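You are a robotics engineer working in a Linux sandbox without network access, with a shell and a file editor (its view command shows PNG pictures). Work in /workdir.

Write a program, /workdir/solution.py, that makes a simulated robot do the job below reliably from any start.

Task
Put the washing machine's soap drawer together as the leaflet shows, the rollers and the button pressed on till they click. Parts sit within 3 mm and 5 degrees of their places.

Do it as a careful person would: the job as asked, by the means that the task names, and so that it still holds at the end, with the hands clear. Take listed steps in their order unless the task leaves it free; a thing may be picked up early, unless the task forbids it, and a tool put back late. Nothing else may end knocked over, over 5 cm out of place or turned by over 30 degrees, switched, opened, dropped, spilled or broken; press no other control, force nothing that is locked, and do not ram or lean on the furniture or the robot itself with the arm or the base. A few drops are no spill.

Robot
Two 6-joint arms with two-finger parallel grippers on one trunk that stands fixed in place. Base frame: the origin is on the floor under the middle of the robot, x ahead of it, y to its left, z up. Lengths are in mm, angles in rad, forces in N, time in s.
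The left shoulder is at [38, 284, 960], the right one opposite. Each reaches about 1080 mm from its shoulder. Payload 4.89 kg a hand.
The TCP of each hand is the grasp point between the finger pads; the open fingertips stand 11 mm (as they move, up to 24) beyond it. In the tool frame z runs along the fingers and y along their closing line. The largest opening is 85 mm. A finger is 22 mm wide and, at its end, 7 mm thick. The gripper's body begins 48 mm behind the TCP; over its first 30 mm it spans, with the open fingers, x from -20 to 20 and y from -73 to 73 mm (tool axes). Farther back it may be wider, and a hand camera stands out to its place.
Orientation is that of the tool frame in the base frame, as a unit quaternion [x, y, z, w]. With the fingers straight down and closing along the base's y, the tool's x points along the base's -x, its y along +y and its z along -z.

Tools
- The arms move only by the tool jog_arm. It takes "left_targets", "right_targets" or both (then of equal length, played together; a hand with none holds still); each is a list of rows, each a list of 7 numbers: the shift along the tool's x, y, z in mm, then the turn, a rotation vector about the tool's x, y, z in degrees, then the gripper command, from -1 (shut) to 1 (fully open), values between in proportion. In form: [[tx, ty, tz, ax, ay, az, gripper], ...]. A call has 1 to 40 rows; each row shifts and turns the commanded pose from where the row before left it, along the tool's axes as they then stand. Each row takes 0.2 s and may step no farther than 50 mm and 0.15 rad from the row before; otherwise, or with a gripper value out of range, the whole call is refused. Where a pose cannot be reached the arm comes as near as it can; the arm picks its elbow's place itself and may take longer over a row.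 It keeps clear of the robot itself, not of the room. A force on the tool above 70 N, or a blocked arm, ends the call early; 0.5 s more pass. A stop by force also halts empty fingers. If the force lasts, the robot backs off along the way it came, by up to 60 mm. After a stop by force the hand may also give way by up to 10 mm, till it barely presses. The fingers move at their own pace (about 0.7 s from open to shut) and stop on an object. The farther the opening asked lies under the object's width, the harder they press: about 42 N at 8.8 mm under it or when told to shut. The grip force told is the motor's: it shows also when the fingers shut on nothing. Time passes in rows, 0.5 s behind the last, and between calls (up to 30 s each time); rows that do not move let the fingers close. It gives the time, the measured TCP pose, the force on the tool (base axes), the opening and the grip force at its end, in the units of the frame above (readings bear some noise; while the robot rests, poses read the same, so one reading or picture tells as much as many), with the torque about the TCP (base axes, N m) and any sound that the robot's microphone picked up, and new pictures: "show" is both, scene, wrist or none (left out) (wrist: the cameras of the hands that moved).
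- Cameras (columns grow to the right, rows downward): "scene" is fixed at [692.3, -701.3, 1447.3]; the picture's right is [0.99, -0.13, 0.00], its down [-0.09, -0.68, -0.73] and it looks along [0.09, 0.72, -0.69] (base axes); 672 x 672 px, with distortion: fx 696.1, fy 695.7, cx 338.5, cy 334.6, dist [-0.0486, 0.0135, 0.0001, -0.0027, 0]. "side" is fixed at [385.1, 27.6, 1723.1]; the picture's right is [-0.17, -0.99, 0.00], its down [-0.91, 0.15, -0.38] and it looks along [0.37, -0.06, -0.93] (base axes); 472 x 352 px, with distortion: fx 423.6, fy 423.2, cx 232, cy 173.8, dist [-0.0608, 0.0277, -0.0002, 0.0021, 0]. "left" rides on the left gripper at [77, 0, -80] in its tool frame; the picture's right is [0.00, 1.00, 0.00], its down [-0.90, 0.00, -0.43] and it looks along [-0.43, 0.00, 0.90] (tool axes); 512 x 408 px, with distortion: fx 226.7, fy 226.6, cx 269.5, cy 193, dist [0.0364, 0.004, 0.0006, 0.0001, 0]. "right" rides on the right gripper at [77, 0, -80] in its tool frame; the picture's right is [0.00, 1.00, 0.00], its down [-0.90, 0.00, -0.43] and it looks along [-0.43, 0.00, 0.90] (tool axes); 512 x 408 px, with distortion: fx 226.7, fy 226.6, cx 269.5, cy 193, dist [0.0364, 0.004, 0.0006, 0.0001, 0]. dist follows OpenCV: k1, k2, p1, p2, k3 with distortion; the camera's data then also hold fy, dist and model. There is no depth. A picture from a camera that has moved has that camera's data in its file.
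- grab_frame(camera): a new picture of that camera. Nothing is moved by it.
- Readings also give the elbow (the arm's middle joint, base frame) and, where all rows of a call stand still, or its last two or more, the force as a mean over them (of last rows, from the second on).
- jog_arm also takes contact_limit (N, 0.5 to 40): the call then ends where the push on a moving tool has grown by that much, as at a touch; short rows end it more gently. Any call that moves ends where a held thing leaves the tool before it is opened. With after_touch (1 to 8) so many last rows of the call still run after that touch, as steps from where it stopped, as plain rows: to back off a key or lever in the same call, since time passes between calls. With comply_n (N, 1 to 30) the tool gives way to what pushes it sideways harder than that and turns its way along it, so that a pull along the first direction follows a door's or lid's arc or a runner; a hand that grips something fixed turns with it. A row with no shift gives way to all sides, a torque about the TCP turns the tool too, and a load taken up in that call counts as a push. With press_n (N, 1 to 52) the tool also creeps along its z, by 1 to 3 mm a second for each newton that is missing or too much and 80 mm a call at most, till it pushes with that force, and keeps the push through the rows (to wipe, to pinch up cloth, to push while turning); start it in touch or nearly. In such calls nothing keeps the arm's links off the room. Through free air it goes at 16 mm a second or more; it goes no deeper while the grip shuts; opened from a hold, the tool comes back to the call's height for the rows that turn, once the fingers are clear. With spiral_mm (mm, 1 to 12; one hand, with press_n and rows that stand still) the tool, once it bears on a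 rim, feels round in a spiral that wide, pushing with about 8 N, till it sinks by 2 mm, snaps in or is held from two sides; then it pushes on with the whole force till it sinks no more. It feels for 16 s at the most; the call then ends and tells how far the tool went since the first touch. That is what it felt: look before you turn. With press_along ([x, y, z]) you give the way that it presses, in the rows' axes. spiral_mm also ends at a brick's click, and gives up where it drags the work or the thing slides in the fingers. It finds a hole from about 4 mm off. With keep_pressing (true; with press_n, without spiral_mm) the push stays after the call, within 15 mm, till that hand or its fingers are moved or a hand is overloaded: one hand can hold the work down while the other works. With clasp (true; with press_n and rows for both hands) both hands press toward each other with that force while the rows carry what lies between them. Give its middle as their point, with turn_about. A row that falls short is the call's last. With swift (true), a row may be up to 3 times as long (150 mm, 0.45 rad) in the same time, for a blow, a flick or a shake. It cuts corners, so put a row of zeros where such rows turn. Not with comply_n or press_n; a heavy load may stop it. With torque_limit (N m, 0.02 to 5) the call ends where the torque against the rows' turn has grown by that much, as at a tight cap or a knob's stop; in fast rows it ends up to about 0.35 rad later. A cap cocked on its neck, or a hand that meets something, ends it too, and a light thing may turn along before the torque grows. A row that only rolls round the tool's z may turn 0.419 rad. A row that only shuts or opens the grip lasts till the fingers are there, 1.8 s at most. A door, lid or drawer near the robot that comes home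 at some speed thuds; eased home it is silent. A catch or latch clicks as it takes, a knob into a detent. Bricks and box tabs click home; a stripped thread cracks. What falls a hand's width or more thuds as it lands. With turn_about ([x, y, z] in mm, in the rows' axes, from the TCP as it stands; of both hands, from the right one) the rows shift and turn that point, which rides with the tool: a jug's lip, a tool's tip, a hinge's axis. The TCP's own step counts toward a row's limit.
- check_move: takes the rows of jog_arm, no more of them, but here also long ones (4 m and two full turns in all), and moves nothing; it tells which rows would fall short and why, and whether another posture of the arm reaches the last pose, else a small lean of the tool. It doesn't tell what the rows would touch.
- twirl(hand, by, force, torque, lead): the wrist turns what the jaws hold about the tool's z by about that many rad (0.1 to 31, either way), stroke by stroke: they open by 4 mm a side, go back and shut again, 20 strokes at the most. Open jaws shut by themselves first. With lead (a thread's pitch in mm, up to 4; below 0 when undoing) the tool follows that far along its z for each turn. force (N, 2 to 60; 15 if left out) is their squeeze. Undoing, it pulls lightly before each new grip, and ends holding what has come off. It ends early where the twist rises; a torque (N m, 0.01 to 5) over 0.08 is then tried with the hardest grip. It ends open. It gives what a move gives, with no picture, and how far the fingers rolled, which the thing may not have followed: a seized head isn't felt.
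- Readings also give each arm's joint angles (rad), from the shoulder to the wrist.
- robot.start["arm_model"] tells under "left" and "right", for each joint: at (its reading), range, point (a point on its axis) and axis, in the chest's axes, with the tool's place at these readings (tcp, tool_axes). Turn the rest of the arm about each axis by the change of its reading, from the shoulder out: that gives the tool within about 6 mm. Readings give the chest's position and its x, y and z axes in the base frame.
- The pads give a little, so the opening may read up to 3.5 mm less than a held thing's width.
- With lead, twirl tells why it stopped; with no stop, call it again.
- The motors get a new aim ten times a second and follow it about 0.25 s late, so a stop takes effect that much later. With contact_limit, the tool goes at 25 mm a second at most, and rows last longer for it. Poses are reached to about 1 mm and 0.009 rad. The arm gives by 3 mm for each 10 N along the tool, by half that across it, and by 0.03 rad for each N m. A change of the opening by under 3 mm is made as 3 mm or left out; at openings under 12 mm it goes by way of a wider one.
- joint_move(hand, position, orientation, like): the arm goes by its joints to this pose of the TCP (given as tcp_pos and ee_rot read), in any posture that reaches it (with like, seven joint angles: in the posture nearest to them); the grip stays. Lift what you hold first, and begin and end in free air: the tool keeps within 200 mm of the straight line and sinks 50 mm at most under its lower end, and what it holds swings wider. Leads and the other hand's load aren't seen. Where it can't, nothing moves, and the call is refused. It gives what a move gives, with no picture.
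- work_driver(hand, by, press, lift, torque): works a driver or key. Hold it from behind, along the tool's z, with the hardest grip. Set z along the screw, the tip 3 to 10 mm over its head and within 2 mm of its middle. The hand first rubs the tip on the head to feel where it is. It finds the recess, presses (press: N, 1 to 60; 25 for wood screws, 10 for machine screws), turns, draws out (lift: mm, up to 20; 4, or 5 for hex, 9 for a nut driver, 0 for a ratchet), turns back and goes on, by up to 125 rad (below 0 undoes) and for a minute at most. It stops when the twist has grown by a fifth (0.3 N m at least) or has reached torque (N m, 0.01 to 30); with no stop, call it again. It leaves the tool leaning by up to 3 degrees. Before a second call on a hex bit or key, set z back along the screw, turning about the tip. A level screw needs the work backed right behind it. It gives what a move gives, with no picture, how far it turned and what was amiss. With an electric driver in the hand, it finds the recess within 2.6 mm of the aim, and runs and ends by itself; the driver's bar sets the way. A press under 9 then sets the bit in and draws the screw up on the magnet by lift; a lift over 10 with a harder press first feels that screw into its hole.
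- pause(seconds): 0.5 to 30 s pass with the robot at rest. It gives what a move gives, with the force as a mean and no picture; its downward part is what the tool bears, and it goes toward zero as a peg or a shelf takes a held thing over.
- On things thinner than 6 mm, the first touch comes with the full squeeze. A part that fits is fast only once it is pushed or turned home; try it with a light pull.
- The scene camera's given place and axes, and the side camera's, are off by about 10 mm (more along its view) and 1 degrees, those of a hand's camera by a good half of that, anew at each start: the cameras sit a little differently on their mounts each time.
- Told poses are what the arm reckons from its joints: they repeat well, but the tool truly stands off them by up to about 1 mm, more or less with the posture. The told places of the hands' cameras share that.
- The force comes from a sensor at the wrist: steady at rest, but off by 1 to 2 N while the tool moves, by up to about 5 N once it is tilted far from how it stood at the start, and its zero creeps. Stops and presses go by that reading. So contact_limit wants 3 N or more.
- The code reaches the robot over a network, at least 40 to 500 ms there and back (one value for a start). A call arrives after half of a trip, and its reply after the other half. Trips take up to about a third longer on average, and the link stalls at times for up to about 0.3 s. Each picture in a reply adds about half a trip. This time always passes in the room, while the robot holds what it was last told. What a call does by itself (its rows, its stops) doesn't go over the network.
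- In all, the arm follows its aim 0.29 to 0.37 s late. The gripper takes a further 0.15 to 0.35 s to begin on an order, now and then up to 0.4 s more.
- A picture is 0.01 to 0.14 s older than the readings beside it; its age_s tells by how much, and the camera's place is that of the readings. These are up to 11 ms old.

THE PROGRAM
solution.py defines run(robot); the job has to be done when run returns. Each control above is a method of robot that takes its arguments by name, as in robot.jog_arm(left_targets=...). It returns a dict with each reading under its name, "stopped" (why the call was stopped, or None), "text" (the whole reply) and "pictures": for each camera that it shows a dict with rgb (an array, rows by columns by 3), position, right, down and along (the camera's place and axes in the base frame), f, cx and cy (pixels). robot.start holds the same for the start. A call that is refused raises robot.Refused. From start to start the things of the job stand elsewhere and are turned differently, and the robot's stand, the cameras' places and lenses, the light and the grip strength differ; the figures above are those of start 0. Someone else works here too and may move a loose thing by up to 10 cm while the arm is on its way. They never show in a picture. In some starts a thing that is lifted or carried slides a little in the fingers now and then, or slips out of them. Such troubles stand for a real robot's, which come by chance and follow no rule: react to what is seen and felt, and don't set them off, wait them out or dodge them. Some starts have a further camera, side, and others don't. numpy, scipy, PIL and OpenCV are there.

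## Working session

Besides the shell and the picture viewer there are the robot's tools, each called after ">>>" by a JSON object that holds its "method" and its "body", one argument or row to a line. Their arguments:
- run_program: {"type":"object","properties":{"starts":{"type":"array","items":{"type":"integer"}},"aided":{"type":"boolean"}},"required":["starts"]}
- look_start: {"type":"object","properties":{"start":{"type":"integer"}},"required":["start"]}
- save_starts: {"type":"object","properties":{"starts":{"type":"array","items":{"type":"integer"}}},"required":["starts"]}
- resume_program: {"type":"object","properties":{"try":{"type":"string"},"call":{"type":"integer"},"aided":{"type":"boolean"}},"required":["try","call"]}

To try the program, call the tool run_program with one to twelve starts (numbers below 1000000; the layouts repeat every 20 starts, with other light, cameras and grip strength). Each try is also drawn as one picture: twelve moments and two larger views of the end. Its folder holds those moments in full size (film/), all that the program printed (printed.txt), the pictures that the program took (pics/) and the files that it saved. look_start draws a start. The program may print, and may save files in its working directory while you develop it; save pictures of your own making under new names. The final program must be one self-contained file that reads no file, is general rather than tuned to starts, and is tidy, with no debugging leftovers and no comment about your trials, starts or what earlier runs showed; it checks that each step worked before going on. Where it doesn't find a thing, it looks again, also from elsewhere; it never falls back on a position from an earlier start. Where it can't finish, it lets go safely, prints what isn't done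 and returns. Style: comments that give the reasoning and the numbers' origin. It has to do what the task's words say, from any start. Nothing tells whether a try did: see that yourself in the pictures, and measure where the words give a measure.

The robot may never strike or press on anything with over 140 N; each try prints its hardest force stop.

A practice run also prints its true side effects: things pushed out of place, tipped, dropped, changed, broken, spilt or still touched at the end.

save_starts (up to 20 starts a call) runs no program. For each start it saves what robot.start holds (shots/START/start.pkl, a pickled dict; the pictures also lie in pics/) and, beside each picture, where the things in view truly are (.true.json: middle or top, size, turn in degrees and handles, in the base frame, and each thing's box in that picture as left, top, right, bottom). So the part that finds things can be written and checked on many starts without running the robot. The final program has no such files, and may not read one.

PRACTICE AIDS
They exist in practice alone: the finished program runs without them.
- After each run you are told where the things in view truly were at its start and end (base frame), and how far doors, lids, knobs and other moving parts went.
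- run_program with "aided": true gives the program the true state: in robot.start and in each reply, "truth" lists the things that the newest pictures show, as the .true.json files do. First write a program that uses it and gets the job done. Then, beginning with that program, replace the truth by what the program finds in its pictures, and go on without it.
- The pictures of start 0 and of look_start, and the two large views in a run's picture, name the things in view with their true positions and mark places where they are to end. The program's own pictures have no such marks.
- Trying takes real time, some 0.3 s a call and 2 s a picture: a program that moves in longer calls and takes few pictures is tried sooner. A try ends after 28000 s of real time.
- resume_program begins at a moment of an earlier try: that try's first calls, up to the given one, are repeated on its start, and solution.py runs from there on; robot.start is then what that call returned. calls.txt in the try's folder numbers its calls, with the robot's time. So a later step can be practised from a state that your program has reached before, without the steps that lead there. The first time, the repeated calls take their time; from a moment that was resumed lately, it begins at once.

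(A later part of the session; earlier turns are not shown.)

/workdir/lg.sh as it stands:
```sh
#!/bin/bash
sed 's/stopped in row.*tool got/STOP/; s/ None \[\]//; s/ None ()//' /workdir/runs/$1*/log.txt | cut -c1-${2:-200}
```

>>> {"method": "run_program", "body": {
  "starts": [100,101,102,123,105,106,107,108,110,111]
}}

```text
start 100: the program ran to its end; ended at 827 s after 354 calls; force stops 0; side effects: none; picture: runs/016_start100/film.png
truly, at the start (base frame, mm): soap drawer shell middle [810.0, -39.0, 765.0], turned -89.0 degrees; blue softener insert middle [814.0, 146.0, 766.0], turned -95.0 degrees; white siphon tube middle [656.0, 160.0, 774.0], turned -95.0 degrees; blue softener cover middle [726.0, 154.0, 750.0], turned -95.0 degrees; pink bleach insert middle [872.0, 338.0, 762.0], turned 92.0 degrees; white siphon tube middle [664.0, 250.0, 774.0], turned -95.0 degrees; pink bleach cover middle [734.0, 244.0, 750.0], turned -95.0 degrees; blue liquid flap middle [749.0, -330.0, 772.0], turned -91.0 degrees; grey prewash comb middle [750.0, -230.0, 772.0], turned -91.0 degrees; white front panel middle [818.0, -281.0, 778.0], turned -91.0 degrees; black guide roller middle [690.0, -220.0, 751.0], turned -91.0 degrees; black guide roller middle [689.0, -340.0, 751.0], turned -91.0 degrees; orange release button middle [689.0, -280.0, 752.0], turned -91.0 degrees; panel tray middle [749.0, -280.0, 749.0], turned -91.0 degrees; cup tray middle [744.0, 198.0, 746.0], turned -95.0 degrees
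truly, at the end (base frame, mm): soap drawer shell middle [811.0, -38.0, 765.0], turned -88.0 degrees; blue softener insert middle [762.0, -40.0, 766.0], turned -88.0 degrees; white siphon tube middle [848.0, -37.0, 780.0], turned -124.0 degrees; blue softener cover middle [762.0, -40.0, 788.0], turned -88.0 degrees; pink bleach insert middle [848.0, -37.0, 766.0], turned 92.0 degrees; white siphon tube middle [762.0, -41.0, 780.0], turned -123.0 degrees; pink bleach cover middle [848.0, -37.0, 788.0], turned -88.0 degrees; blue liquid flap middle [842.0, 14.0, 772.0], turned 92.0 degrees; grey prewash comb middle [795.0, -88.0, 772.0], turned -88.0 degrees; white front panel middle [697.0, -42.0, 774.0], turned -88.0 degrees; black guide roller middle [901.0, 57.0, 770.0], turned -135.0 degrees; black guide roller middle [907.0, -127.0, 770.0], turned -178.0 degrees; orange release button middle [901.0, -35.0, 784.0], turned -89.0 degrees; panel tray middle [749.0, -280.0, 749.0], turned -91.0 degrees; cup tray middle [744.0, 198.0, 746.0], turned -95.0 degrees
real 1420 cpu 85 views 123

start 101: the program ran to its end; ended at 763 s after 339 calls; force stops 0; side effects: none; picture: runs/016_start101/film.png
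truly, at the start (base frame, mm): soap drawer shell middle [695.0, 21.0, 765.0], turned -179.0 degrees; blue softener insert middle [824.0, 215.0, 766.0], turned -90.0 degrees; white siphon tube middle [666.0, 215.0, 774.0], turned -90.0 degrees; blue softener cover middle [736.0, 215.0, 750.0], turned -90.0 degrees; pink bleach insert middle [686.0, 407.0, 762.0], turned 83.0 degrees; white siphon tube middle [666.0, 305.0, 774.0], turned -90.0 degrees; pink bleach cover middle [795.0, 314.0, 750.0], turned 165.0 degrees; blue liquid flap middle [751.0, -281.0, 772.0], turned -94.0 degrees; grey prewash comb middle [758.0, -181.0, 772.0], turned -94.0 degrees; white front panel middle [823.0, -236.0, 778.0], turned -94.0 degrees; black guide roller middle [698.0, -167.0, 751.0], turned -94.0 degrees; black guide roller middle [691.0, -287.0, 751.0], turned -94.0 degrees; orange release button middle [694.0, -227.0, 752.0], turned -94.0 degrees; cup tray middle [750.0, 260.0, 746.0], turned -90.0 degrees; panel tray middle [754.0, -231.0, 749.0], turned -94.0 degrees
truly, at the end (base frame, mm): soap drawer shell middle [691.0, 21.0, 765.0], turned -178.0 degrees; blue softener insert middle [690.0, 70.0, 766.0], turned 2.0 degrees; white siphon tube middle [689.0, 71.0, 780.0], turned -87.0 degrees; blue softener cover middle [689.0, 71.0, 788.0], turned -178.0 degrees; pink bleach insert middle [691.0, -15.0, 766.0], turned 2.0 degrees; white siphon tube middle [691.0, -15.0, 780.0], turned -99.0 degrees; pink bleach cover middle [691.0, -14.0, 788.0], turned 2.0 degrees; blue liquid flap middle [747.0, -6.0, 783.0], turned 132.0 degrees; grey prewash comb middle [640.0, 38.0, 772.0], turned -178.0 degrees; white front panel middle [823.0, -236.0, 778.0], turned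 -94.0 degrees; black guide roller middle [698.0, -167.0, 751.0], turned -94.0 degrees; black guide roller middle [691.0, -287.0, 751.0], turned -94.0 degrees; orange release button middle [694.0, -227.0, 752.0], turned -94.0 degrees; cup tray middle [750.0, 260.0, 746.0], turned -90.0 degrees; panel tray middle [754.0, -231.0, 749.0], turned -94.0 degrees
pink insert: the right hand did not get there: stopped in row 3 (right hand): the held thing left the tool; the commanded pose is now the measured one
flap: it is not home
flap: it is not home
flap: it is not on its seat
flap: it was not found
flap: it was not found
flap: it was not found
TROUBLE gave up on the flap
real 1341 cpu 109 views 131

start 102: the program ran to its end; ended at 580 s after 283 calls; force stops 0; side effects: none; picture: runs/016_start102/film.png
truly, at the start (base frame, mm): soap drawer shell middle [751.0, -30.0, 765.0], turned -89.0 degrees; blue softener insert middle [830.0, 151.0, 766.0], turned -92.0 degrees; white siphon tube middle [672.0, 157.0, 774.0], turned -92.0 degrees; blue softener cover middle [742.0, 154.0, 750.0], turned -92.0 degrees; pink bleach insert middle [725.0, 374.0, 762.0], turned -38.0 degrees; white siphon tube middle [676.0, 247.0, 774.0], turned -92.0 degrees; pink bleach cover middle [899.0, 317.0, 747.0], turned 51.0 degrees; blue liquid flap middle [722.0, -329.0, 772.0], turned -92.0 degrees; grey prewash comb middle [726.0, -229.0, 772.0], turned -92.0 degrees; white front panel middle [793.0, -282.0, 778.0], turned -92.0 degrees; black guide roller middle [667.0, -217.0, 751.0], turned -92.0 degrees; black guide roller middle [662.0, -337.0, 751.0], turned -92.0 degrees; orange release button middle [664.0, -277.0, 752.0], turned -92.0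 degrees; panel tray middle [724.0, -279.0, 749.0], turned -92.0 degrees; cup tray middle [758.0, 199.0, 746.0], turned -92.0 degrees
truly, at the end (base frame, mm): soap drawer shell middle [750.0, -29.0, 765.0], turned -89.0 degrees; blue softener insert middle [701.0, -31.0, 766.0], turned -89.0 degrees; white siphon tube middle [787.0, -29.0, 780.0], turned -103.0 degrees; blue softener cover middle [701.0, -31.0, 788.0], turned -89.0 degrees; pink bleach insert middle [787.0, -29.0, 766.0], turned -89.0 degrees; white siphon tube middle [701.0, -31.0, 780.0], turned -128.0 degrees; pink bleach cover middle [787.0, -30.0, 788.0], turned -89.0 degrees; blue liquid flap middle [781.0, 21.0, 772.0], turned 91.0 degrees; grey prewash comb middle [733.0, -80.0, 772.0], turned -89.0 degrees; white front panel middle [637.0, -31.0, 774.0], turned -89.0 degrees; black guide roller middle [841.0, 65.0, 770.0], turned -152.0 degrees; black guide roller middle [845.0, -119.0, 770.0], turned 1.0 degrees; orange release button middle [840.0, -27.0, 784.0], turned -91.0 degrees; panel tray middle [724.0, -279.0, 749.0], turned -92.0 degrees; cup tray middle [758.0, 199.0, 746.0], turned -92.0 degrees
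real 1040 cpu 77 views 110

start 123: the program ran to its end; ended at 737 s after 362 calls; force stops 0; side effects: none; picture: runs/016_start123/film.png
truly, at the start (base frame, mm): soap drawer shell middle [797.0, 29.0, 765.0], turned -88.0 degrees; blue softener insert middle [824.0, 215.0, 766.0], turned -90.0 degrees; white siphon tube middle [666.0, 215.0, 774.0], turned -90.0 degrees; blue softener cover middle [736.0, 215.0, 750.0], turned -90.0 degrees; pink bleach insert middle [768.0, 295.0, 766.0], turned 170.0 degrees; white siphon tube middle [666.0, 305.0, 774.0], turned -90.0 degrees; pink bleach cover middle [768.0, 423.0, 747.0], turned -65.0 degrees; blue liquid flap middle [780.0, -281.0, 772.0], turned -79.0 degrees; grey prewash comb middle [761.0, -182.0, 772.0], turned -79.0 degrees; white front panel middle [838.0, -219.0, 778.0], turned -79.0 degrees; black guide roller middle [700.0, -184.0, 751.0], turned -79.0 degrees; black guide roller middle [723.0, -302.0, 751.0], turned -79.0 degrees; orange release button middle [711.0, -243.0, 752.0], turned -79.0 degrees; panel tray middle [770.0, -231.0, 749.0], turned -79.0 degrees; cup tray middle [750.0, 260.0, 746.0], turned -90.0 degrees
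truly, at the end (base frame, mm): soap drawer shell middle [799.0, 43.0, 765.0], turned -88.0 degrees; blue softener insert middle [750.0, 42.0, 766.0], turned -88.0 degrees; white siphon tube middle [751.0, 42.0, 780.0], turned -90.0 degrees; blue softener cover middle [750.0, 42.0, 788.0], turned -88.0 degrees; pink bleach insert middle [836.0, 45.0, 766.0], turned 92.0 degrees; white siphon tube middle [836.0, 44.0, 780.0], turned -119.0 degrees; pink bleach cover middle [836.0, 44.0, 788.0], turned -88.0 degrees; blue liquid flap middle [830.0, 95.0, 772.0], turned 92.0 degrees; grey prewash comb middle [784.0, -8.0, 772.0], turned 92.0 degrees; white front panel middle [686.0, 39.0, 774.0], turned -88.0 degrees; black guide roller middle [896.0, -45.0, 770.0], turned -14.0 degrees; black guide roller middle [889.0, 139.0, 770.0], turned -124.0 degrees; orange release button middle [889.0, 47.0, 784.0], turned -63.0 degrees; cup tray middle [750.0, 260.0, 746.0], turned -90.0 degrees; panel tray middle [770.0, -231.0, 749.0], turned -79.0 degrees
blue insert: the right hand did not get there: stopped in row 1 (right hand): the held thing left the tool; the commanded pose is now the measured one
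blue insert: the shell was moved
real 1333 cpu 93 views 127

start 105: the program ran to its end; ended at 680 s after 346 calls; force stops 0; side effects: none; picture: runs/016_start105/film.png
truly, at the start (base frame, mm): soap drawer shell middle [770.0, -84.0, 765.0], turned -97.0 degrees; blue softener insert middle [837.0, 112.0, 766.0], turned -87.0 degrees; white siphon tube middle [679.0, 104.0, 774.0], turned -87.0 degrees; blue softener cover middle [749.0, 108.0, 750.0], turned -87.0 degrees; pink bleach insert middle [848.0, 332.0, 762.0], turned 108.0 degrees; white siphon tube middle [675.0, 194.0, 774.0], turned -87.0 degrees; pink bleach cover middle [740.0, 303.0, 747.0], turned -34.0 degrees; blue liquid flap middle [714.0, -385.0, 772.0], turned -96.0 degrees; grey prewash comb middle [725.0, -286.0, 772.0], turned -96.0 degrees; white front panel middle [788.0, -342.0, 778.0], turned -96.0 degrees; black guide roller middle [666.0, -269.0, 751.0], turned -96.0 degrees; black guide roller middle [654.0, -389.0, 751.0], turned -96.0 degrees; orange release button middle [660.0, -329.0, 752.0], turned -96.0 degrees; panel tray middle [719.0, -335.0, 749.0], turned -96.0 degrees; cup tray middle [761.0, 153.0, 746.0], turned -87.0 degrees
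truly, at the end (base frame, mm): soap drawer shell middle [773.0, -79.0, 765.0], turned -97.0 degrees; blue softener insert middle [724.0, -74.0, 766.0], turned -97.0 degrees; white siphon tube middle [724.0, -74.0, 780.0], turned -92.0 degrees; blue softener cover middle [724.0, -75.0, 788.0], turned -97.0 degrees; pink bleach insert middle [809.0, -83.0, 766.0], turned 83.0 degrees; white siphon tube middle [810.0, -83.0, 780.0], turned -112.0 degrees; pink bleach cover middle [809.0, -83.0, 788.0], turned -96.0 degrees; blue liquid flap middle [811.0, -33.0, 772.0], turned 83.0 degrees; grey prewash comb middle [749.0, -128.0, 772.0], turned -97.0 degrees; white front panel middle [660.0, -66.0, 774.0], turned -97.0 degrees; black guide roller middle [855.0, -181.0, 770.0], turned 169.0 degrees; black guide roller middle [876.0, 1.0, 770.0], turned 2.0 degrees; orange release button middle [862.0, -90.0, 784.0], turned -101.0 degrees; panel tray middle [719.0, -335.0, 749.0], turned -96.0 degrees
pink insert: the right hand did not get there: stopped in row 3 (right hand): the held thing left the tool; the commanded pose is now the measured one
real 1217 cpu 81 views 119

start 106: the program ran to its end; ended at 632 s after 333 calls; force stops 0; side effects: none; picture: runs/016_start106/film.png
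truly, at the start (base frame, mm): soap drawer shell middle [767.0, 37.0, 765.0], turned -89.0 degrees; blue softener insert middle [824.0, 215.0, 766.0], turned -90.0 degrees; white siphon tube middle [666.0, 215.0, 774.0], turned -90.0 degrees; blue softener cover middle [736.0, 215.0, 750.0], turned -90.0 degrees; pink bleach insert middle [747.0, 417.0, 762.0], turned 156.0 degrees; white siphon tube middle [666.0, 305.0, 774.0], turned -90.0 degrees; pink bleach cover middle [736.0, 305.0, 750.0], turned -90.0 degrees; blue liquid flap middle [777.0, -275.0, 772.0], turned -85.0 degrees; grey prewash comb middle [768.0, -176.0, 772.0], turned -85.0 degrees; white front panel middle [841.0, -220.0, 778.0], turned -85.0 degrees; black guide roller middle [707.0, -171.0, 751.0], turned -85.0 degrees; black guide roller middle [718.0, -291.0, 751.0], turned -85.0 degrees; orange release button middle [713.0, -231.0, 752.0], turned -85.0 degrees; panel tray middle [772.0, -226.0, 749.0], turned -85.0 degrees; cup tray middle [750.0, 260.0, 746.0], turned -90.0 degrees
truly, at the end (base frame, mm): soap drawer shell middle [768.0, 39.0, 765.0], turned -88.0 degrees; blue softener insert middle [719.0, 37.0, 766.0], turned -88.0 degrees; white siphon tube middle [719.0, 37.0, 780.0], turned -105.0 degrees; blue softener cover middle [719.0, 37.0, 788.0], turned -88.0 degrees; pink bleach insert middle [805.0, 41.0, 766.0], turned 92.0 degrees; white siphon tube middle [805.0, 41.0, 780.0], turned -99.0 degrees; pink bleach cover middle [805.0, 41.0, 788.0], turned -88.0 degrees; blue liquid flap middle [798.0, 91.0, 772.0], turned 92.0 degrees; grey prewash comb middle [752.0, -12.0, 772.0], turned -88.0 degrees; white front panel middle [654.0, 35.0, 774.0], turned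 -88.0 degrees; black guide roller middle [857.0, 135.0, 770.0], turned -139.0 degrees; black guide roller middle [864.0, -49.0, 770.0], turned -174.0 degrees; orange release button middle [858.0, 43.0, 784.0], turned -55.0 degrees; cup tray middle [750.0, 260.0, 746.0], turned -90.0 degrees; panel tray middle [772.0, -226.0, 749.0], turned -85.0 degrees
real 1169 cpu 83 views 118

start 107: the program ran to its end; ended at 676 s after 321 calls; force stops 0; side effects: none; picture: runs/016_start107/film.png
truly, at the start (base frame, mm): soap drawer shell middle [693.0, 26.0, 765.0], turned -94.0 degrees; blue softener insert middle [824.0, 215.0, 766.0], turned -90.0 degrees; white siphon tube middle [666.0, 215.0, 774.0], turned -90.0 degrees; blue softener cover middle [736.0, 215.0, 750.0], turned -90.0 degrees; pink bleach insert middle [755.0, 409.0, 762.0], turned 138.0 degrees; white siphon tube middle [666.0, 305.0, 774.0], turned -90.0 degrees; pink bleach cover middle [716.0, 312.0, 750.0], turned -3.0 degrees; blue liquid flap middle [738.0, -285.0, 772.0], turned -92.0 degrees; grey prewash comb middle [741.0, -185.0, 772.0], turned -92.0 degrees; white front panel middle [808.0, -237.0, 778.0], turned -92.0 degrees; black guide roller middle [682.0, -173.0, 751.0], turned -92.0 degrees; black guide roller middle [678.0, -293.0, 751.0], turned -92.0 degrees; orange release button middle [680.0, -233.0, 752.0], turned -92.0 degrees; cup tray middle [750.0, 260.0, 746.0], turned -90.0 degrees; panel tray middle [740.0, -235.0, 749.0], turned -92.0 degrees
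truly, at the end (base frame, mm): soap drawer shell middle [693.0, 25.0, 765.0], turned -94.0 degrees; blue softener insert middle [644.0, 27.0, 766.0], turned -94.0 degrees; white siphon tube middle [644.0, 27.0, 780.0], turned -108.0 degrees; blue softener cover middle [644.0, 27.0, 789.0], turned -94.0 degrees; pink bleach insert middle [730.0, 22.0, 766.0], turned 86.0 degrees; white siphon tube middle [730.0, 23.0, 780.0], turned -114.0 degrees; pink bleach cover middle [729.0, 23.0, 788.0], turned -94.0 degrees; blue liquid flap middle [728.0, 73.0, 772.0], turned -94.0 degrees; grey prewash comb middle [671.0, -25.0, 772.0], turned -94.0 degrees; white front panel middle [580.0, 32.0, 774.0], turned -94.0 degrees; black guide roller middle [792.0, 110.0, 770.0], turned -155.0 degrees; black guide roller middle [780.0, -73.0, 770.0], turned -17.0 degrees; orange release button middle [783.0, 19.0, 784.0], turned -92.0 degrees; cup tray middle [750.0, 260.0, 746.0], turned -90.0 degrees; panel tray middle [740.0, -235.0, 749.0], turned -92.0 degrees
right roller: it is not where it was
real 1226 cpu 79 views 121

start 108: the program ran to its end; ended at 655 s after 317 calls; force stops 0; side effects: none; picture: runs/016_start108/film.png
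truly, at the start (base frame, mm): soap drawer shell middle [789.0, 69.0, 765.0], turned -89.0 degrees; blue softener insert middle [831.0, 270.0, 766.0], turned -87.0 degrees; white siphon tube middle [673.0, 261.0, 774.0], turned -87.0 degrees; blue softener cover middle [743.0, 265.0, 750.0], turned -87.0 degrees; pink bleach insert middle [843.0, 449.0, 762.0], turned 105.0 degrees; white siphon tube middle [668.0, 351.0, 774.0], turned -87.0 degrees; pink bleach cover middle [785.0, 342.0, 750.0], turned -150.0 degrees; blue liquid flap middle [750.0, -230.0, 772.0], turned -90.0 degrees; grey prewash comb middle [750.0, -130.0, 772.0], turned -90.0 degrees; white front panel middle [819.0, -180.0, 778.0], turned -90.0 degrees; black guide roller middle [690.0, -120.0, 751.0], turned -90.0 degrees; black guide roller middle [690.0, -240.0, 751.0], turned -90.0 degrees; orange release button middle [690.0, -180.0, 752.0], turned -90.0 degrees; panel tray middle [750.0, -180.0, 749.0], turned -90.0 degrees; cup tray middle [754.0, 311.0, 746.0], turned -87.0 degrees
truly, at the end (base frame, mm): soap drawer shell middle [790.0, 69.0, 765.0], turned -89.0 degrees; blue softener insert middle [740.0, 67.0, 766.0], turned -89.0 degrees; white siphon tube middle [741.0, 67.0, 780.0], turned -101.0 degrees; blue softener cover middle [740.0, 67.0, 788.0], turned -89.0 degrees; pink bleach insert middle [826.0, 69.0, 766.0], turned 91.0 degrees; white siphon tube middle [827.0, 68.0, 780.0], turned -103.0 degrees; pink bleach cover middle [827.0, 68.0, 788.0], turned -89.0 degrees; blue liquid flap middle [821.0, 120.0, 772.0], turned -89.0 degrees; grey prewash comb middle [773.0, 19.0, 772.0], turned -89.0 degrees; white front panel middle [676.0, 67.0, 774.0], turned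 -89.0 degrees; black guide roller middle [881.0, 162.0, 770.0], turned -151.0 degrees; black guide roller middle [884.0, -22.0, 770.0], turned 1.0 degrees; orange release button middle [880.0, 70.0, 784.0], turned -59.0 degrees; cup tray middle [754.0, 311.0, 746.0], turned -87.0 degrees
pink insert: it is not where it was
real 1141 cpu 81 views 120

start 110: the program ran to its end; ended at 648 s after 310 calls; force stops 0; side effects: none; picture: runs/016_start110/film.png
truly, at the start (base frame, mm): soap drawer shell middle [756.0, -33.0, 765.0], turned 98.0 degrees; blue softener insert middle [874.0, 165.0, 766.0], turned -90.0 degrees; white siphon tube middle [716.0, 165.0, 774.0], turned -90.0 degrees; blue softener cover middle [786.0, 165.0, 750.0], turned -90.0 degrees; pink bleach insert middle [792.0, 371.0, 762.0], turned -143.0 degrees; white siphon tube middle [716.0, 255.0, 774.0], turned -90.0 degrees; pink bleach cover middle [824.0, 245.0, 750.0], turned -42.0 degrees; blue liquid flap middle [787.0, -331.0, 772.0], turned -91.0 degrees; grey prewash comb middle [788.0, -231.0, 772.0], turned -91.0 degrees; white front panel middle [856.0, -281.0, 778.0], turned -91.0 degrees; black guide roller middle [728.0, -220.0, 751.0], turned -91.0 degrees; black guide roller middle [727.0, -340.0, 751.0], turned -91.0 degrees; orange release button middle [727.0, -280.0, 752.0], turned -91.0 degrees; cup tray middle [800.0, 210.0, 746.0], turned -90.0 degrees
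truly, at the end (base frame, mm): soap drawer shell middle [757.0, -33.0, 765.0], turned 98.0 degrees; blue softener insert middle [807.0, -26.0, 766.0], turned -82.0 degrees; white siphon tube middle [807.0, -26.0, 780.0], turned -98.0 degrees; blue softener cover middle [807.0, -26.0, 788.0], turned -82.0 degrees; pink bleach insert middle [722.0, -38.0, 766.0], turned 98.0 degrees; white siphon tube middle [722.0, -38.0, 780.0], turned -115.0 degrees; pink bleach cover middle [722.0, -38.0, 788.0], turned -82.0 degrees; blue liquid flap middle [732.0, -87.0, 772.0], turned 98.0 degrees; grey prewash comb middle [768.0, 19.0, 772.0], turned -82.0 degrees; white front panel middle [856.0, -281.0, 778.0], turned -91.0 degrees; black guide roller middle [677.0, -137.0, 770.0], turned -171.0 degrees; black guide roller middle [652.0, 45.0, 770.0], turned -173.0 degrees; orange release button middle [775.0, -360.0, 752.0], turned -101.0 degrees; panel tray middle [788.0, -281.0, 749.0], turned -91.0 degrees
button: it is not where it was
button: the fingers met something
button: the fingers met something
button: the fingers met something
button: the fingers met something
button: the fingers met something
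TROUBLE gave up on the button
real 1134 cpu 79 views 126

start 111: the program ran to its end; ended at 643 s after 260 calls; force stops 0; side effects: none; picture: runs/016_start111/film.png
truly, at the start (base frame, mm): soap drawer shell middle [732.0, -16.0, 765.0], turned -91.0 degrees; blue softener insert middle [824.0, 165.0, 766.0], turned -90.0 degrees; white siphon tube middle [666.0, 165.0, 774.0], turned -90.0 degrees; blue softener cover middle [736.0, 165.0, 750.0], turned -90.0 degrees; pink bleach insert middle [729.0, 241.0, 766.0], turned -17.0 degrees; white siphon tube middle [666.0, 255.0, 774.0], turned -90.0 degrees; pink bleach cover middle [797.0, 381.0, 747.0], turned -40.0 degrees; blue liquid flap middle [720.0, -330.0, 772.0], turned -82.0 degrees; grey prewash comb middle [707.0, -231.0, 772.0], turned -82.0 degrees; white front panel middle [781.0, -272.0, 778.0], turned -82.0 degrees; black guide roller middle [646.0, -229.0, 751.0], turned -82.0 degrees; black guide roller middle [662.0, -348.0, 751.0], turned -82.0 degrees; orange release button middle [654.0, -289.0, 752.0], turned -82.0 degrees; panel tray middle [713.0, -281.0, 749.0], turned -82.0 degrees; cup tray middle [750.0, 210.0, 746.0], turned -90.0 degrees
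truly, at the end (base frame, mm): soap drawer shell middle [732.0, -10.0, 765.0], turned -90.0 degrees; blue softener insert middle [683.0, -10.0, 766.0], turned -90.0 degrees; white siphon tube middle [769.0, -10.0, 780.0], turned -101.0 degrees; blue softener cover middle [683.0, -9.0, 788.0], turned -90.0 degrees; pink bleach insert middle [769.0, -10.0, 766.0], turned -90.0 degrees; white siphon tube middle [683.0, -9.0, 780.0], turned -114.0 degrees; pink bleach cover middle [769.0, -10.0, 789.0], turned -90.0 degrees; blue liquid flap middle [766.0, 45.0, 792.0], turned 90.0 degrees; grey prewash comb middle [715.0, -59.0, 772.0], turned 91.0 degrees; white front panel middle [781.0, -272.0, 778.0], turned -82.0 degrees; black guide roller middle [646.0, -229.0, 751.0], turned -82.0 degrees; black guide roller middle [662.0, -348.0, 751.0], turned -82.0 degrees; orange release button middle [654.0, -289.0, 752.0], turned -82.0 degrees; panel tray middle [713.0, -281.0, 749.0], turned -82.0 degrees; cup tray middle [750.0, 210.0, 746.0], turned -90.0 degrees
flap: the left hand did not get there: it fell short
flap: the left hand did not get there: it fell short
flap: it is not on its seat
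flap: it was not found
flap: it was not found
flap: it was not found
TROUBLE gave up on the flap
real 1079 cpu 108 views 118
```

```bash
cd /workdir; for r in 101 111; do echo "#### $r"; sed -n '/===== comb/,$p' runs/016_start$r/log.txt | grep -v "find " | sed 's/stopped in row.*tool got/STOP/' | cut -c1-200 | head -120; done
```

```text
#### 101
[70] ===== comb right 1.05 <-0.0 0.0 60.8 yaw -90.0 lean [-0. -0.]>
[71] confirm 0.99 1.00 53 <758.01 -180.31 743.41 yaw -3.94 rv [-0.01 -0.  ]>
[72] confirm 0.85 0.86 104 <757.85 -180.32 743.92 yaw -3.70 rv [-0. -0.]>
[72] gripped 3.80 [-0.9 -0.1  0.7] [ 0.26 -0.12  0.51  0.08 -0.08  0.04]
[73] held 0.87 52 [-0.15  0.14  0.05 -0.06 -0.32  0.03] 3.80
[73] seat 0.05 0 (0 0)
[74] held 0.77 52 [-0.08 -0.1   0.15  0.05  0.05 -0.08] 3.80
[74] shell 0.91 555 [ 0.3   1.35 -0.38 -0.    0.01  0.15]
[75] held 0.88 52 [-0.09  0.13  0.04  0.07 -0.08  0.03] 3.80
[75] shell 0.95 500 [ 0.07  0.17 -0.06  0.01 -0.   -0.03]
[75] lowered False <0.40 -0.51 -0.15 yaw 0.01 rv [-0.37 -0.05]> [-1.   0.2  3.4] None
[75]    push <643.3 39.8 805.2 yaw 1.5 lean [ 0.1 -0.1]> [-1.   0.2  3.4] 0 3.80
[75]    push <643.3 39.8 805.2 yaw 1.5 lean [ 0.1 -0.2]> [-2.7 -1.2  8.3] 0 3.80
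[75]    push <643.4 39.7 805.2 yaw 1.5 lean [ 0.2 -0.2]> [ 1.4  1.1 12.3] 0 3.80
[75]    push <643.4 39.9 805.1 yaw 1.5 lean [ 0.1 -0.3]> [-0.4 -0.2 16.7] 0 3.80
[75] pushed <0.49 -0.86 -0.25 yaw 0.01 rv [-0.6  -0.04]>
[77] shell 0.90 1175 [-0.19 -0.2   0.14  0.02 -0.04  0.02]
[77] inspect 0.95 0.89 121 [-0.51  0.29  0.93 -1.01  0.94 -0.29]
[77] checkpoint 197 flap
[77] ===== flap right 1.13 <-0.0 0.0 60.8 yaw -90.0 lean [-0. -0.]>
[78] confirm 1.00 1.00 53 <751.27 -280.36 744.16 yaw -3.59 rv [-0.01 -0.01]>
[79] confirm 0.89 0.89 104 <751.38 -279.89 743.89 yaw -3.89 rv [-0. -0.]>
[79] gripped 3.80 [-0.4 -0.3  0.6] [-0.37  0.74  0.04 -0.16  0.01  0.06]
[80] held 0.94 53 [-0.2  -0.08 -0.32  0.37 -7.7  -0.18] 3.80
[80] seat 0.02 0 (0 0)
[81] held 0.93 55 [-0.32  0.31 -0.33  0.01  0.21  0.08] 3.80
[81] shell 0.91 708 [-0.2   0.02 -0.28 -0.01  0.05  0.02]
[82] held 0.93 55 [-0.01  0.05 -0.18  0.02  0.24  0.01] 3.80
[82] shell 0.95 593 [ 0.4   0.08  0.08  0.01 -0.02  0.01]
[82] lowered True <0.32 -2.33 46.64 yaw 0.14 rv [ 0.29 -0.13]> [ -2.9  -0.8 -15.6] STOP
[82]    push <750.8 -7.9 850.3 yaw 1.6 lean [0.4 7.7]> [ -2.9  -0.8 -15.6] 0 3.80
[82]    push <751.6 -7.9 849.9 yaw 1.6 lean [0.4 7.7]> [ -1.5  -0.6 -11.6] 0 3.80
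[82]    push <751.7 -7.7 849.7 yaw 1.6 lean [0.4 7.7]> [-0.9 -0.7 -8. ] 0 3.80
[82]    push <751.8 -8.0 849.5 yaw 1.5 lean [0.5 7.8]> [-0.1  0.2 -4.4] 0 3.80
[82]    push <752.8 -7.7 849.5 yaw 1.5 lean [0.5 7.7]> [ 1.2  0.  -1.1] 0 3.80
[82]    push <753.6 -7.9 848.8 yaw 1.5 lean [0.6 7.7]> [2.3 0.3 2.8] 0 3.80
[82]    push <754.2 -7.8 847.0 yaw 1.6 lean [0.5 7.7]> [ 3.2 -0.1  2.7] 0 3.80
[82]    push <754.5 -7.6 845.1 yaw 1.6 lean [0.5 7.8]> [ 3.2 -0.5  4.3] 0 3.80
[82]    push <755.3 -7.7 843.9 yaw 1.6 lean [0.6 7.8]> [ 4.1 -0.3  6.9] 0 3.80
[82]    push <754.1 -8.1 833.5 yaw 1.5 lean [0.5 7.9]> [ 1.1 -0.5 -6. ] 0 3.80
[82]    push <754.0 -8.0 831.3 yaw 1.5 lean [0.5 7.9]> [ 1.9  0.4 -5.8] 0 3.80
[82]    push <752.5 -8.1 825.6 yaw 1.6 lean [0.4 7.6]> [ -3.6  -0.9 -10.4] 0 3.80
[82]    push <752.5 -8.1 825.6 yaw 1.6 lean [0.4 7.6]> [ -3.6  -0.9 -10.4] 0 3.80
[82]    push <752.5 -8.0 825.5 yaw 1.6 lean [0.4 7.6]> [-4.1 -1.  -6.6] 0 3.80
[82]    push <752.3 -7.9 825.4 yaw 1.6 lean [0.4 7.5]> [-3.8 -2.  -1.4] 0 3.80
[82]    push <752.2 -8.0 825.2 yaw 1.5 lean [0.5 7.5]> [-3.3 -0.6  2.5] 0 3.80
[82]    push <752.2 -8.0 825.1 yaw 1.6 lean [0.5 7.6]> [-3.7 -0.8  6.3] 0 3.80
[82]    push <752.3 -8.3 824.9 yaw 1.5 lean [0.5 7.8]> [-4.3 -1.1 12.2] 0 3.80
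[82]    push <752.2 -8.3 824.7 yaw 1.5 lean [0.5 7.6]> [-3.2 -1.5 15. ] 0 3.80
[82]    push <751.8 -7.9 824.4 yaw 1.5 lean [0.5 7.6]> [-4.1 -1.6 18.7] 0 3.80
[82] pushed <0.39 -3.44 20.74 yaw 0.02 rv [ 0.18 -0.24]>
[84] shell 0.86 1083 [-9.29 -0.68 -0.02 -0.02 -0.02 -0.71]
[84] inspect 0.88 1.00 125 [ 0.53  0.66  8.53 -0.71  1.76  0.17]
[85] shell 0.95 523 [ 0.06  0.28  0.25 -0.01  0.03  0.03]
[85] touch right <736.0 -8.8 823.6 yaw 0.9 lean [ 0. -0.]> 17.39
[85]    push <735.6 -8.4 841.0 yaw 0.7 lean [ 0.2 -0.2]> [ 2.1  0.6 -5.2] 0 0.00
[85]    push <736.0 -8.5 840.7 yaw 0.7 lean [ 0.2 -0.2]> [-0.7 -0.4 -0.6] 0 0.00
[85]    push <736.6 -8.3 840.4 yaw 0.7 lean [-0.1  0.1]> [1.3 0.2 1.4] 0 0.00
[85]    push <736.8 -8.1 840.2 yaw 0.7 lean [-0.1  0.1]> [ 0.  -0.3  6.3] 0 0.00
[85]    push <737.3 -8.4 840.0 yaw 0.7 lean [ 0.1 -0.1]> [ 0.   1.  11.5] 0 0.00
[85]    push <737.2 -8.0 840.0 yaw 0.8 lean [ 0.  -0.1]> [ 0.3 -1.  15.2] 0 0.00
[85]    push <737.2 -8.2 839.9 yaw 0.7 lean [ 0.1 -0.2]> [ 0.  -0.6 19. ] 0 0.00
[85]    push <737.3 -8.2 839.8 yaw 0.8 lean [ 0.2 -0.2]> [-1.2 -0.7 24.7] 0 0.00
[85]    push <737.3 -8.1 839.8 yaw 0.8 lean [ 0.2 -0.2]> [-2.3 -1.1 28.5] 0 0.00
[85]    push <737.4 -8.0 839.7 yaw 0.8 lean [ 0.2 -0.2]> [-3.3 -2.  33.9] 0 0.00
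[85]    push <737.4 -8.0 839.7 yaw 0.8 lean [ 0.2 -0.2]> [-4.2 -2.1 37.5] 0 0.00
[85]    push <737.3 -8.1 839.6 yaw 0.8 lean [ 0.3 -0.3]> [-2.8 -1.2 43. ] 0 0.00
[85]    push <737.4 -8.0 839.6 yaw 0.8 lean [ 0.3 -0.3]> [-3.6 -1.6 46.5] 0 0.00
[85]    push <737.4 -7.9 839.5 yaw 0.8 lean [ 0.3 -0.5]> [-4.7 -2.  51.7] 0 0.00
[85]    push <737.4 -8.0 839.5 yaw 0.8 lean [ 0.5 -0.7]> [-2.7 -0.6 54.9] 0 0.00
[85]    push <737.5 -7.9 839.4 yaw 0.8 lean [ 0.5 -0.7]> [-3.3 -0.9 60.6] 0 0.00
[85]    push <737.5 -7.9 839.4 yaw 0.8 lean [ 0.5 -0.7]> [-3.3 -0.9 60.6] 0 0.00
[85] pressed 15.79 [-3.3 -0.9 60.6] 0
[87] shell 0.87 1091 [ 3.18 -0.25 -0.02  0.03  0.02  0.63]
[87] inspect 0.84 0.96 130 [ 0.97  1.21 26.14 -0.74  2.26 -0.82]
[87] TROUBLE flap it is not home
[89] shell 0.85 1134 [ 0.08 -0.06 -0.08 -0.01 -0.    0.01]
[89] inspect 0.87 0.97 120 [-2.61  0.98 22.93 -1.19  1.63 -0.59]
[90] shell 0.93 555 [-0.38  0.11  0.04 -0.02 -0.01  0.03]
[90] touch right <739.2 -8.4 823.5 yaw 1.5 lean [ 0. -0.]> 17.15
[90]    push <738.8 -7.7 840.7 yaw 1.7 lean [-0.2 -0. ]> [ 0.3 -0.2 -0.2] 0 0.00
[90]    push <739.4 -8.3 840.4 yaw 1.6 lean [-0.1 -0.2]> [0.3 0.4 4.5] 0 0.00
[90]    push <739.4 -7.8 840.1 yaw 1.7 lean [-0.1 -0.2]> [-1.4  0.2  8.1] 0 0.00
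[90]    push <739.4 -7.3 839.9 yaw 1.7 lean [-0.1 -0.1]> [-2.7 -0.5 11.7] 0 0.00
[90]    push <739.4 -7.6 839.7 yaw 1.7 lean [ 0.  -0.2]> [-2.4  0.3 16.5] 0 0.00
[90]    push <739.4 -7.6 839.6 yaw 1.7 lean [ 0.  -0.2]> [-4.  0. 22.] 0 0.00
[90]    push <739.3 -7.5 839.6 yaw 1.7 lean [ 0.  -0.3]> [-2.4 -0.8 25.7] 0 0.00
[90]    push <739.4 -7.4 839.6 yaw 1.7 lean [ 0.  -0.3]> [-3.7 -1.2 31.3] 0 0.00
[90]    push <739.4 -7.3 839.5 yaw 1.7 lean [ 0.  -0.3]> [-4.2 -1.7 34.8] 0 0.00
[90]    push <739.3 -7.4 839.5 yaw 1.7 lean [ 0.1 -0.6]> [-2.8 -0.8 39.4] 0 0.00
[90]    push <739.2 -7.4 839.4 yaw 1.7 lean [ 0.2 -0.6]> [-3.5 -1.  43. ] 0 0.00
[90]    push <739.2 -7.3 839.4 yaw 1.7 lean [ 0.2 -0.7]> [-4.4 -1.7 47.6] 0 0.00
[90]    push <739.1 -7.0 839.4 yaw 1.7 lean [ 0.2 -0.7]> [-5.4 -1.7 51.6] 0 0.00
[90]    push <739.0 -6.9 839.4 yaw 1.7 lean [ 0.2 -0.8]> [-3.7 -2.4 56.3] 0 0.00
[90]    push <739.0 -6.9 839.4 yaw 1.7 lean [ 0.2 -0.8]> [-3.7 -2.4 56.3] 0 0.00
[90] pressed 15.85 [-3.7 -2.4 56.3] 0
[92] shell 0.87 1123 [ 0.87  0.03 -0.15  0.   -0.01  0.13]
[92] inspect 0.86 1.00 110 [-0.32  1.2  -0.45 -0.71 -0.76 -0.4 ]
[92] TROUBLE flap it is not home
[94] shell 0.86 1122 [ 0.06 -0.09 -0.04 -0.   -0.    0.03]
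[94] inspect 0.83 0.96 117 [ 0.99  1.5   5.88 -0.03 -1.11  0.13]
[95] shell 0.94 512 [-0.23  0.01 -0.08 -0.    0.02  0.  ]
[95] touch right <740.0 -8.3 823.3 yaw 1.7 lean [-0. -0.]> 17.32
[95]    push <740.0 -7.7 840.6 yaw 1.7 lean [ 0.3 -0.3]> [ 4.1  0.2 -9.3] 0 0.00
[95]    push <740.8 -7.7 840.2 yaw 1.8 lean [-0.   0.2]> [ 1.8  0.2 -4.2] 0 0.00
[95]    push <740.8 -8.0 840.2 yaw 1.8 lean [0.1 0.1]> [ 1.7  1.1 -0.4] 0 0.00
[95]    push <740.9 -7.2 840.0 yaw 1.9 lean [0.1 0.1]> [0.  0.1 5.6] 0 0.00
[95]    push <741.0 -7.0 840.0 yaw 1.8 lean [0.2 0.1]> [-0.7 -0.5  8.8] 0 0.00
[95]    push <741.0 -7.0 839.8 yaw 1.8 lean [0.1 0. ]> [-2.  -1.  12.3] 0 0.00
[95]    push <741.1 -6.9 839.7 yaw 1.8 lean [0.2 0. ]> [-2.7 -1.  18.3] 0 0.00
[95]    push <741.1 -7.5 839.6 yaw 1.8 lean [0.2 0. ]> [-2.8 -0.9 21.9] 0 0.00
[95]    push <741.2 -7.2 839.5 yaw 1.8 lean [ 0.2 -0.1]> [-1.8 -1.5 25.5] 0 0.00
[95]    push <741.2 -7.4 839.5 yaw 1.8 lean [ 0.3 -0.2]> [-1.9 -0.8 30.5] 0 0.00
[95]    push <741.3 -7.6 839.3 yaw 1.9 lean [ 0.5 -0.2]> [-2.4 -1.3 34.5] 0 0.00
[95]    push <741.4 -7.5 839.2 yaw 1.9 lean [ 0.5 -0.2]> [-4.2 -1.7 40.3] 0 0.00
[95]    push <741.4 -7.4 839.1 yaw 1.9 lean [ 0.5 -0.5]> [-2.4 -2.5 43.7] 0 0.00
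[95]    push <741.4 -7.6 839.0 yaw 1.9 lean [ 0.6 -0.4]> [-2.7 -1.1 49.1] 0 0.00
[95]    push <741.5 -7.6 839.0 yaw 1.9 lean [ 0.6 -0.4]> [-3.4 -1.5 52.6] 0 0.00
[95]    push <741.6 -7.6 838.9 yaw 1.9 lean [ 0.6 -0.6]> [-1.7 -1.7 56. ] 0 0.00
[95]    push <741.6 -7.6 838.9 yaw 1.9 lean [ 0.6 -0.6]> [-1.7 -1.7 56. ] 0 0.00
#### 111
[67] ===== comb right 1.46 <-0.0 0.0 60.8 yaw -90.0 lean [-0. -0.]>
[68] confirm 0.93 0.96 53 <706.92 -230.91 744.35 yaw 7.80 rv [-0.    0.01]>
[69] confirm 0.90 0.92 104 <707.30 -231.57 742.98 yaw 8.22 rv [-0.  0.]>
[69] gripped 3.90 [-0.4 -0.2  0. ] [-0.01  0.6   0.03 -0.24  0.06 -0.17]
[70] held 0.92 50 [-0.31  0.13 -0.99  0.17 -0.15 -0.01] 3.90
[70] seat 0.35 0 (0 0)
[71] held 0.88 50 [-0.27  0.26 -0.28 -0.12 -0.18  0.15] 3.90
[71] shell 0.85 614 [ 0.4  -0.33 -0.26  0.02 -0.01 -0.08]
[72] held 0.86 50 [-0.12 -0.13  0.27 -0.07 -0.12 -0.02] 3.90
[72] shell 0.90 524 [ 0.13 -0.02  0.05  0.01  0.   -0.02]
[72] lowered False <-0.31 -0.10 0.23 yaw -0.08 rv [-0.43  0.05]> [-1.1  0.1  4.4] None
[72]    push <713.2 -64.8 804.1 yaw 89.0 lean [ 0.2 -0.1]> [-1.1  0.1  4.4] 0 3.90
[72]    push <713.1 -64.7 804.1 yaw 89.0 lean [ 0.2 -0.2]> [-0.4  1.5  9. ] 0 3.90
[72]    push <713.3 -64.5 804.1 yaw 89.0 lean [ 0.2 -0.1]> [-4.  -1.4 14.3] 0 3.90
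[72]    push <713.4 -64.4 804.0 yaw 89.0 lean [ 0.2 -0.1]> [-3.8 -0.9 19.4] 0 3.90
[72] pushed <-0.50 -0.50 0.13 yaw -0.08 rv [-0.43  0.05]>
[74] shell 0.85 1191 [ 0.17  0.19 -0.23  0.    0.02  0.03]
[74] inspect 0.83 1.00 120 [ 0.55 -0.9   0.86 -1.42  0.18  0.3 ]
[74] checkpoint 181 flap
[74] ===== flap right 1.31 <-0.0 0.0 60.8 yaw -90.0 lean [-0. -0.]>
[75] confirm 0.83 0.83 53 <719.87 -329.87 743.96 yaw 7.32 rv [-0. -0.]>
[76] confirm 0.92 0.92 104 <720.07 -330.98 743.16 yaw 7.90 rv [-0.   -0.01]>
[76] gripped 3.90 [-0.4 -0.3  0.1] [ 0.53 -0.05  0.17  0.17  0.02 -0.15]
[77] held 0.90 52 [-0.12  0.22 -0.61  0.16 -0.08  0.05] 3.90
[77] seat 0.30 0 (0 0)
[78] held 0.86 63 [-0.17  0.24  8.84 -0.04 -7.89  0.07] 3.90
[78] shell 0.86 586 [-0.02  0.02  0.06 -0.   -0.01  0.01]
[79] held 0.84 63 [-0.02 -0.06  0.18 -0.03  0.13 -0.13] 3.90
[79] shell 0.86 569 [-0.1   0.04 -0.   -0.02  0.   -0.02]
[79] lowered True <0.26 -0.11 18.46 yaw 0.01 rv [ 0.11 -0.01]> [-0.9  0.   1.2] STOP
[79]    push <764.8 40.9 831.5 yaw 89.0 lean [-8.1  0.2]> [-0.9  0.   1.2] 0 3.90
[79]    push <764.7 41.2 831.4 yaw 89.0 lean [-8.4  0.2]> [-0.7  0.3  5.5] 0 3.90
[79]    push <764.8 41.4 831.3 yaw 89.0 lean [-8.5  0.2]> [-1.2  0.6  9.2] 0 3.90
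[79]    push <764.9 41.2 831.1 yaw 89.0 lean [-8.5  0.2]> [-2.3  1.8 13.1] 0 3.90
[79]    push <764.7 41.6 830.8 yaw 89.0 lean [-8.7 -0.2]> [-0.8  2.3 17.5] 0 3.90
[79] pushed <-0.12 -0.13 17.80 yaw 0.04 rv [0.68 0.4 ]>
[81] shell 0.81 1182 [-0.   -0.19 -0.15  0.03 -0.   -0.01]
[81] inspect 0.76 0.71 146 [ 0.62  0.73 11.92 -0.3  -0.68 -1.21]
[82] shell 0.88 502 [-0.32  0.48  0.41 -0.05 -0.    0.08]
[82] touch left <764.1 37.2 823.8 yaw -0.9 lean [-0. -0.]> 22.12
[82]    push <764.7 37.6 845.9 yaw -0.8 lean [ 0.3 -0.1]> [ 0.2 -1.3 -6.7] 0 0.00
[82]    push <764.5 37.7 845.8 yaw -0.8 lean [ 0.1 -0. ]> [ 0.1 -0.1 -2. ] 0 0.00
[82]    push <764.4 37.7 845.6 yaw -0.7 lean [ 0.1 -0.1]> [0.1 0.8 1.4] 0 0.00
[82]    push <765.1 38.1 845.4 yaw -0.7 lean [ 0.1 -0.1]> [-0.5  0.8  6.7] 0 0.00
[82]    push <765.6 38.1 845.3 yaw -0.6 lean [ 0.2 -0.2]> [-0.4  1.7 10.5] 0 0.00
[82]    push <765.4 38.1 845.2 yaw -0.7 lean [ 0.2 -0.3]> [ 0.   1.9 13.9] 0 0.00
[82]    push <766.1 38.0 844.8 yaw -0.6 lean [ 0.1 -0.5]> [-0.4  1.  18.7] 0 0.00
[82]    push <766.6 38.0 844.7 yaw -0.6 lean [ 0.2 -0.6]> [-0.3  2.1 22.8] 0 0.00
[82]    push <766.8 38.1 844.4 yaw -0.6 lean [ 0.1 -0.8]> [-0.1  0.8 26. ] 0 0.00
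[82]    push <767.1 38.2 844.1 yaw -0.6 lean [ 0.2 -1. ]> [ 0.6  2.4 31.4] 0 0.00
[82] TROUBLE flap the left hand did not get there: it fell short
[82] TROUBLE flap the left hand did not get there: it fell short
[84] shell 0.78 1154 [ 1.28  3.4  -0.17  0.02 -0.01  0.95]
[84] inspect 0.44 0.81 242 [ 1.71 -0.66 21.48 -0.6   2.94  2.64]
[84] TROUBLE flap it is not on its seat
[87] look for flap ((0.00 0.26 0.00 171 <643.28 143.00 741.44 yaw 3.60 rv [-0.  0.]>) (0.00 0.23 0.00 172 <643.41 171.34 741.38 yaw -4.98 rv [-0.  0.]>))
[97] TROUBLE flap it was not found
[107] TROUBLE flap it was not found
[117] TROUBLE flap it was not found
```

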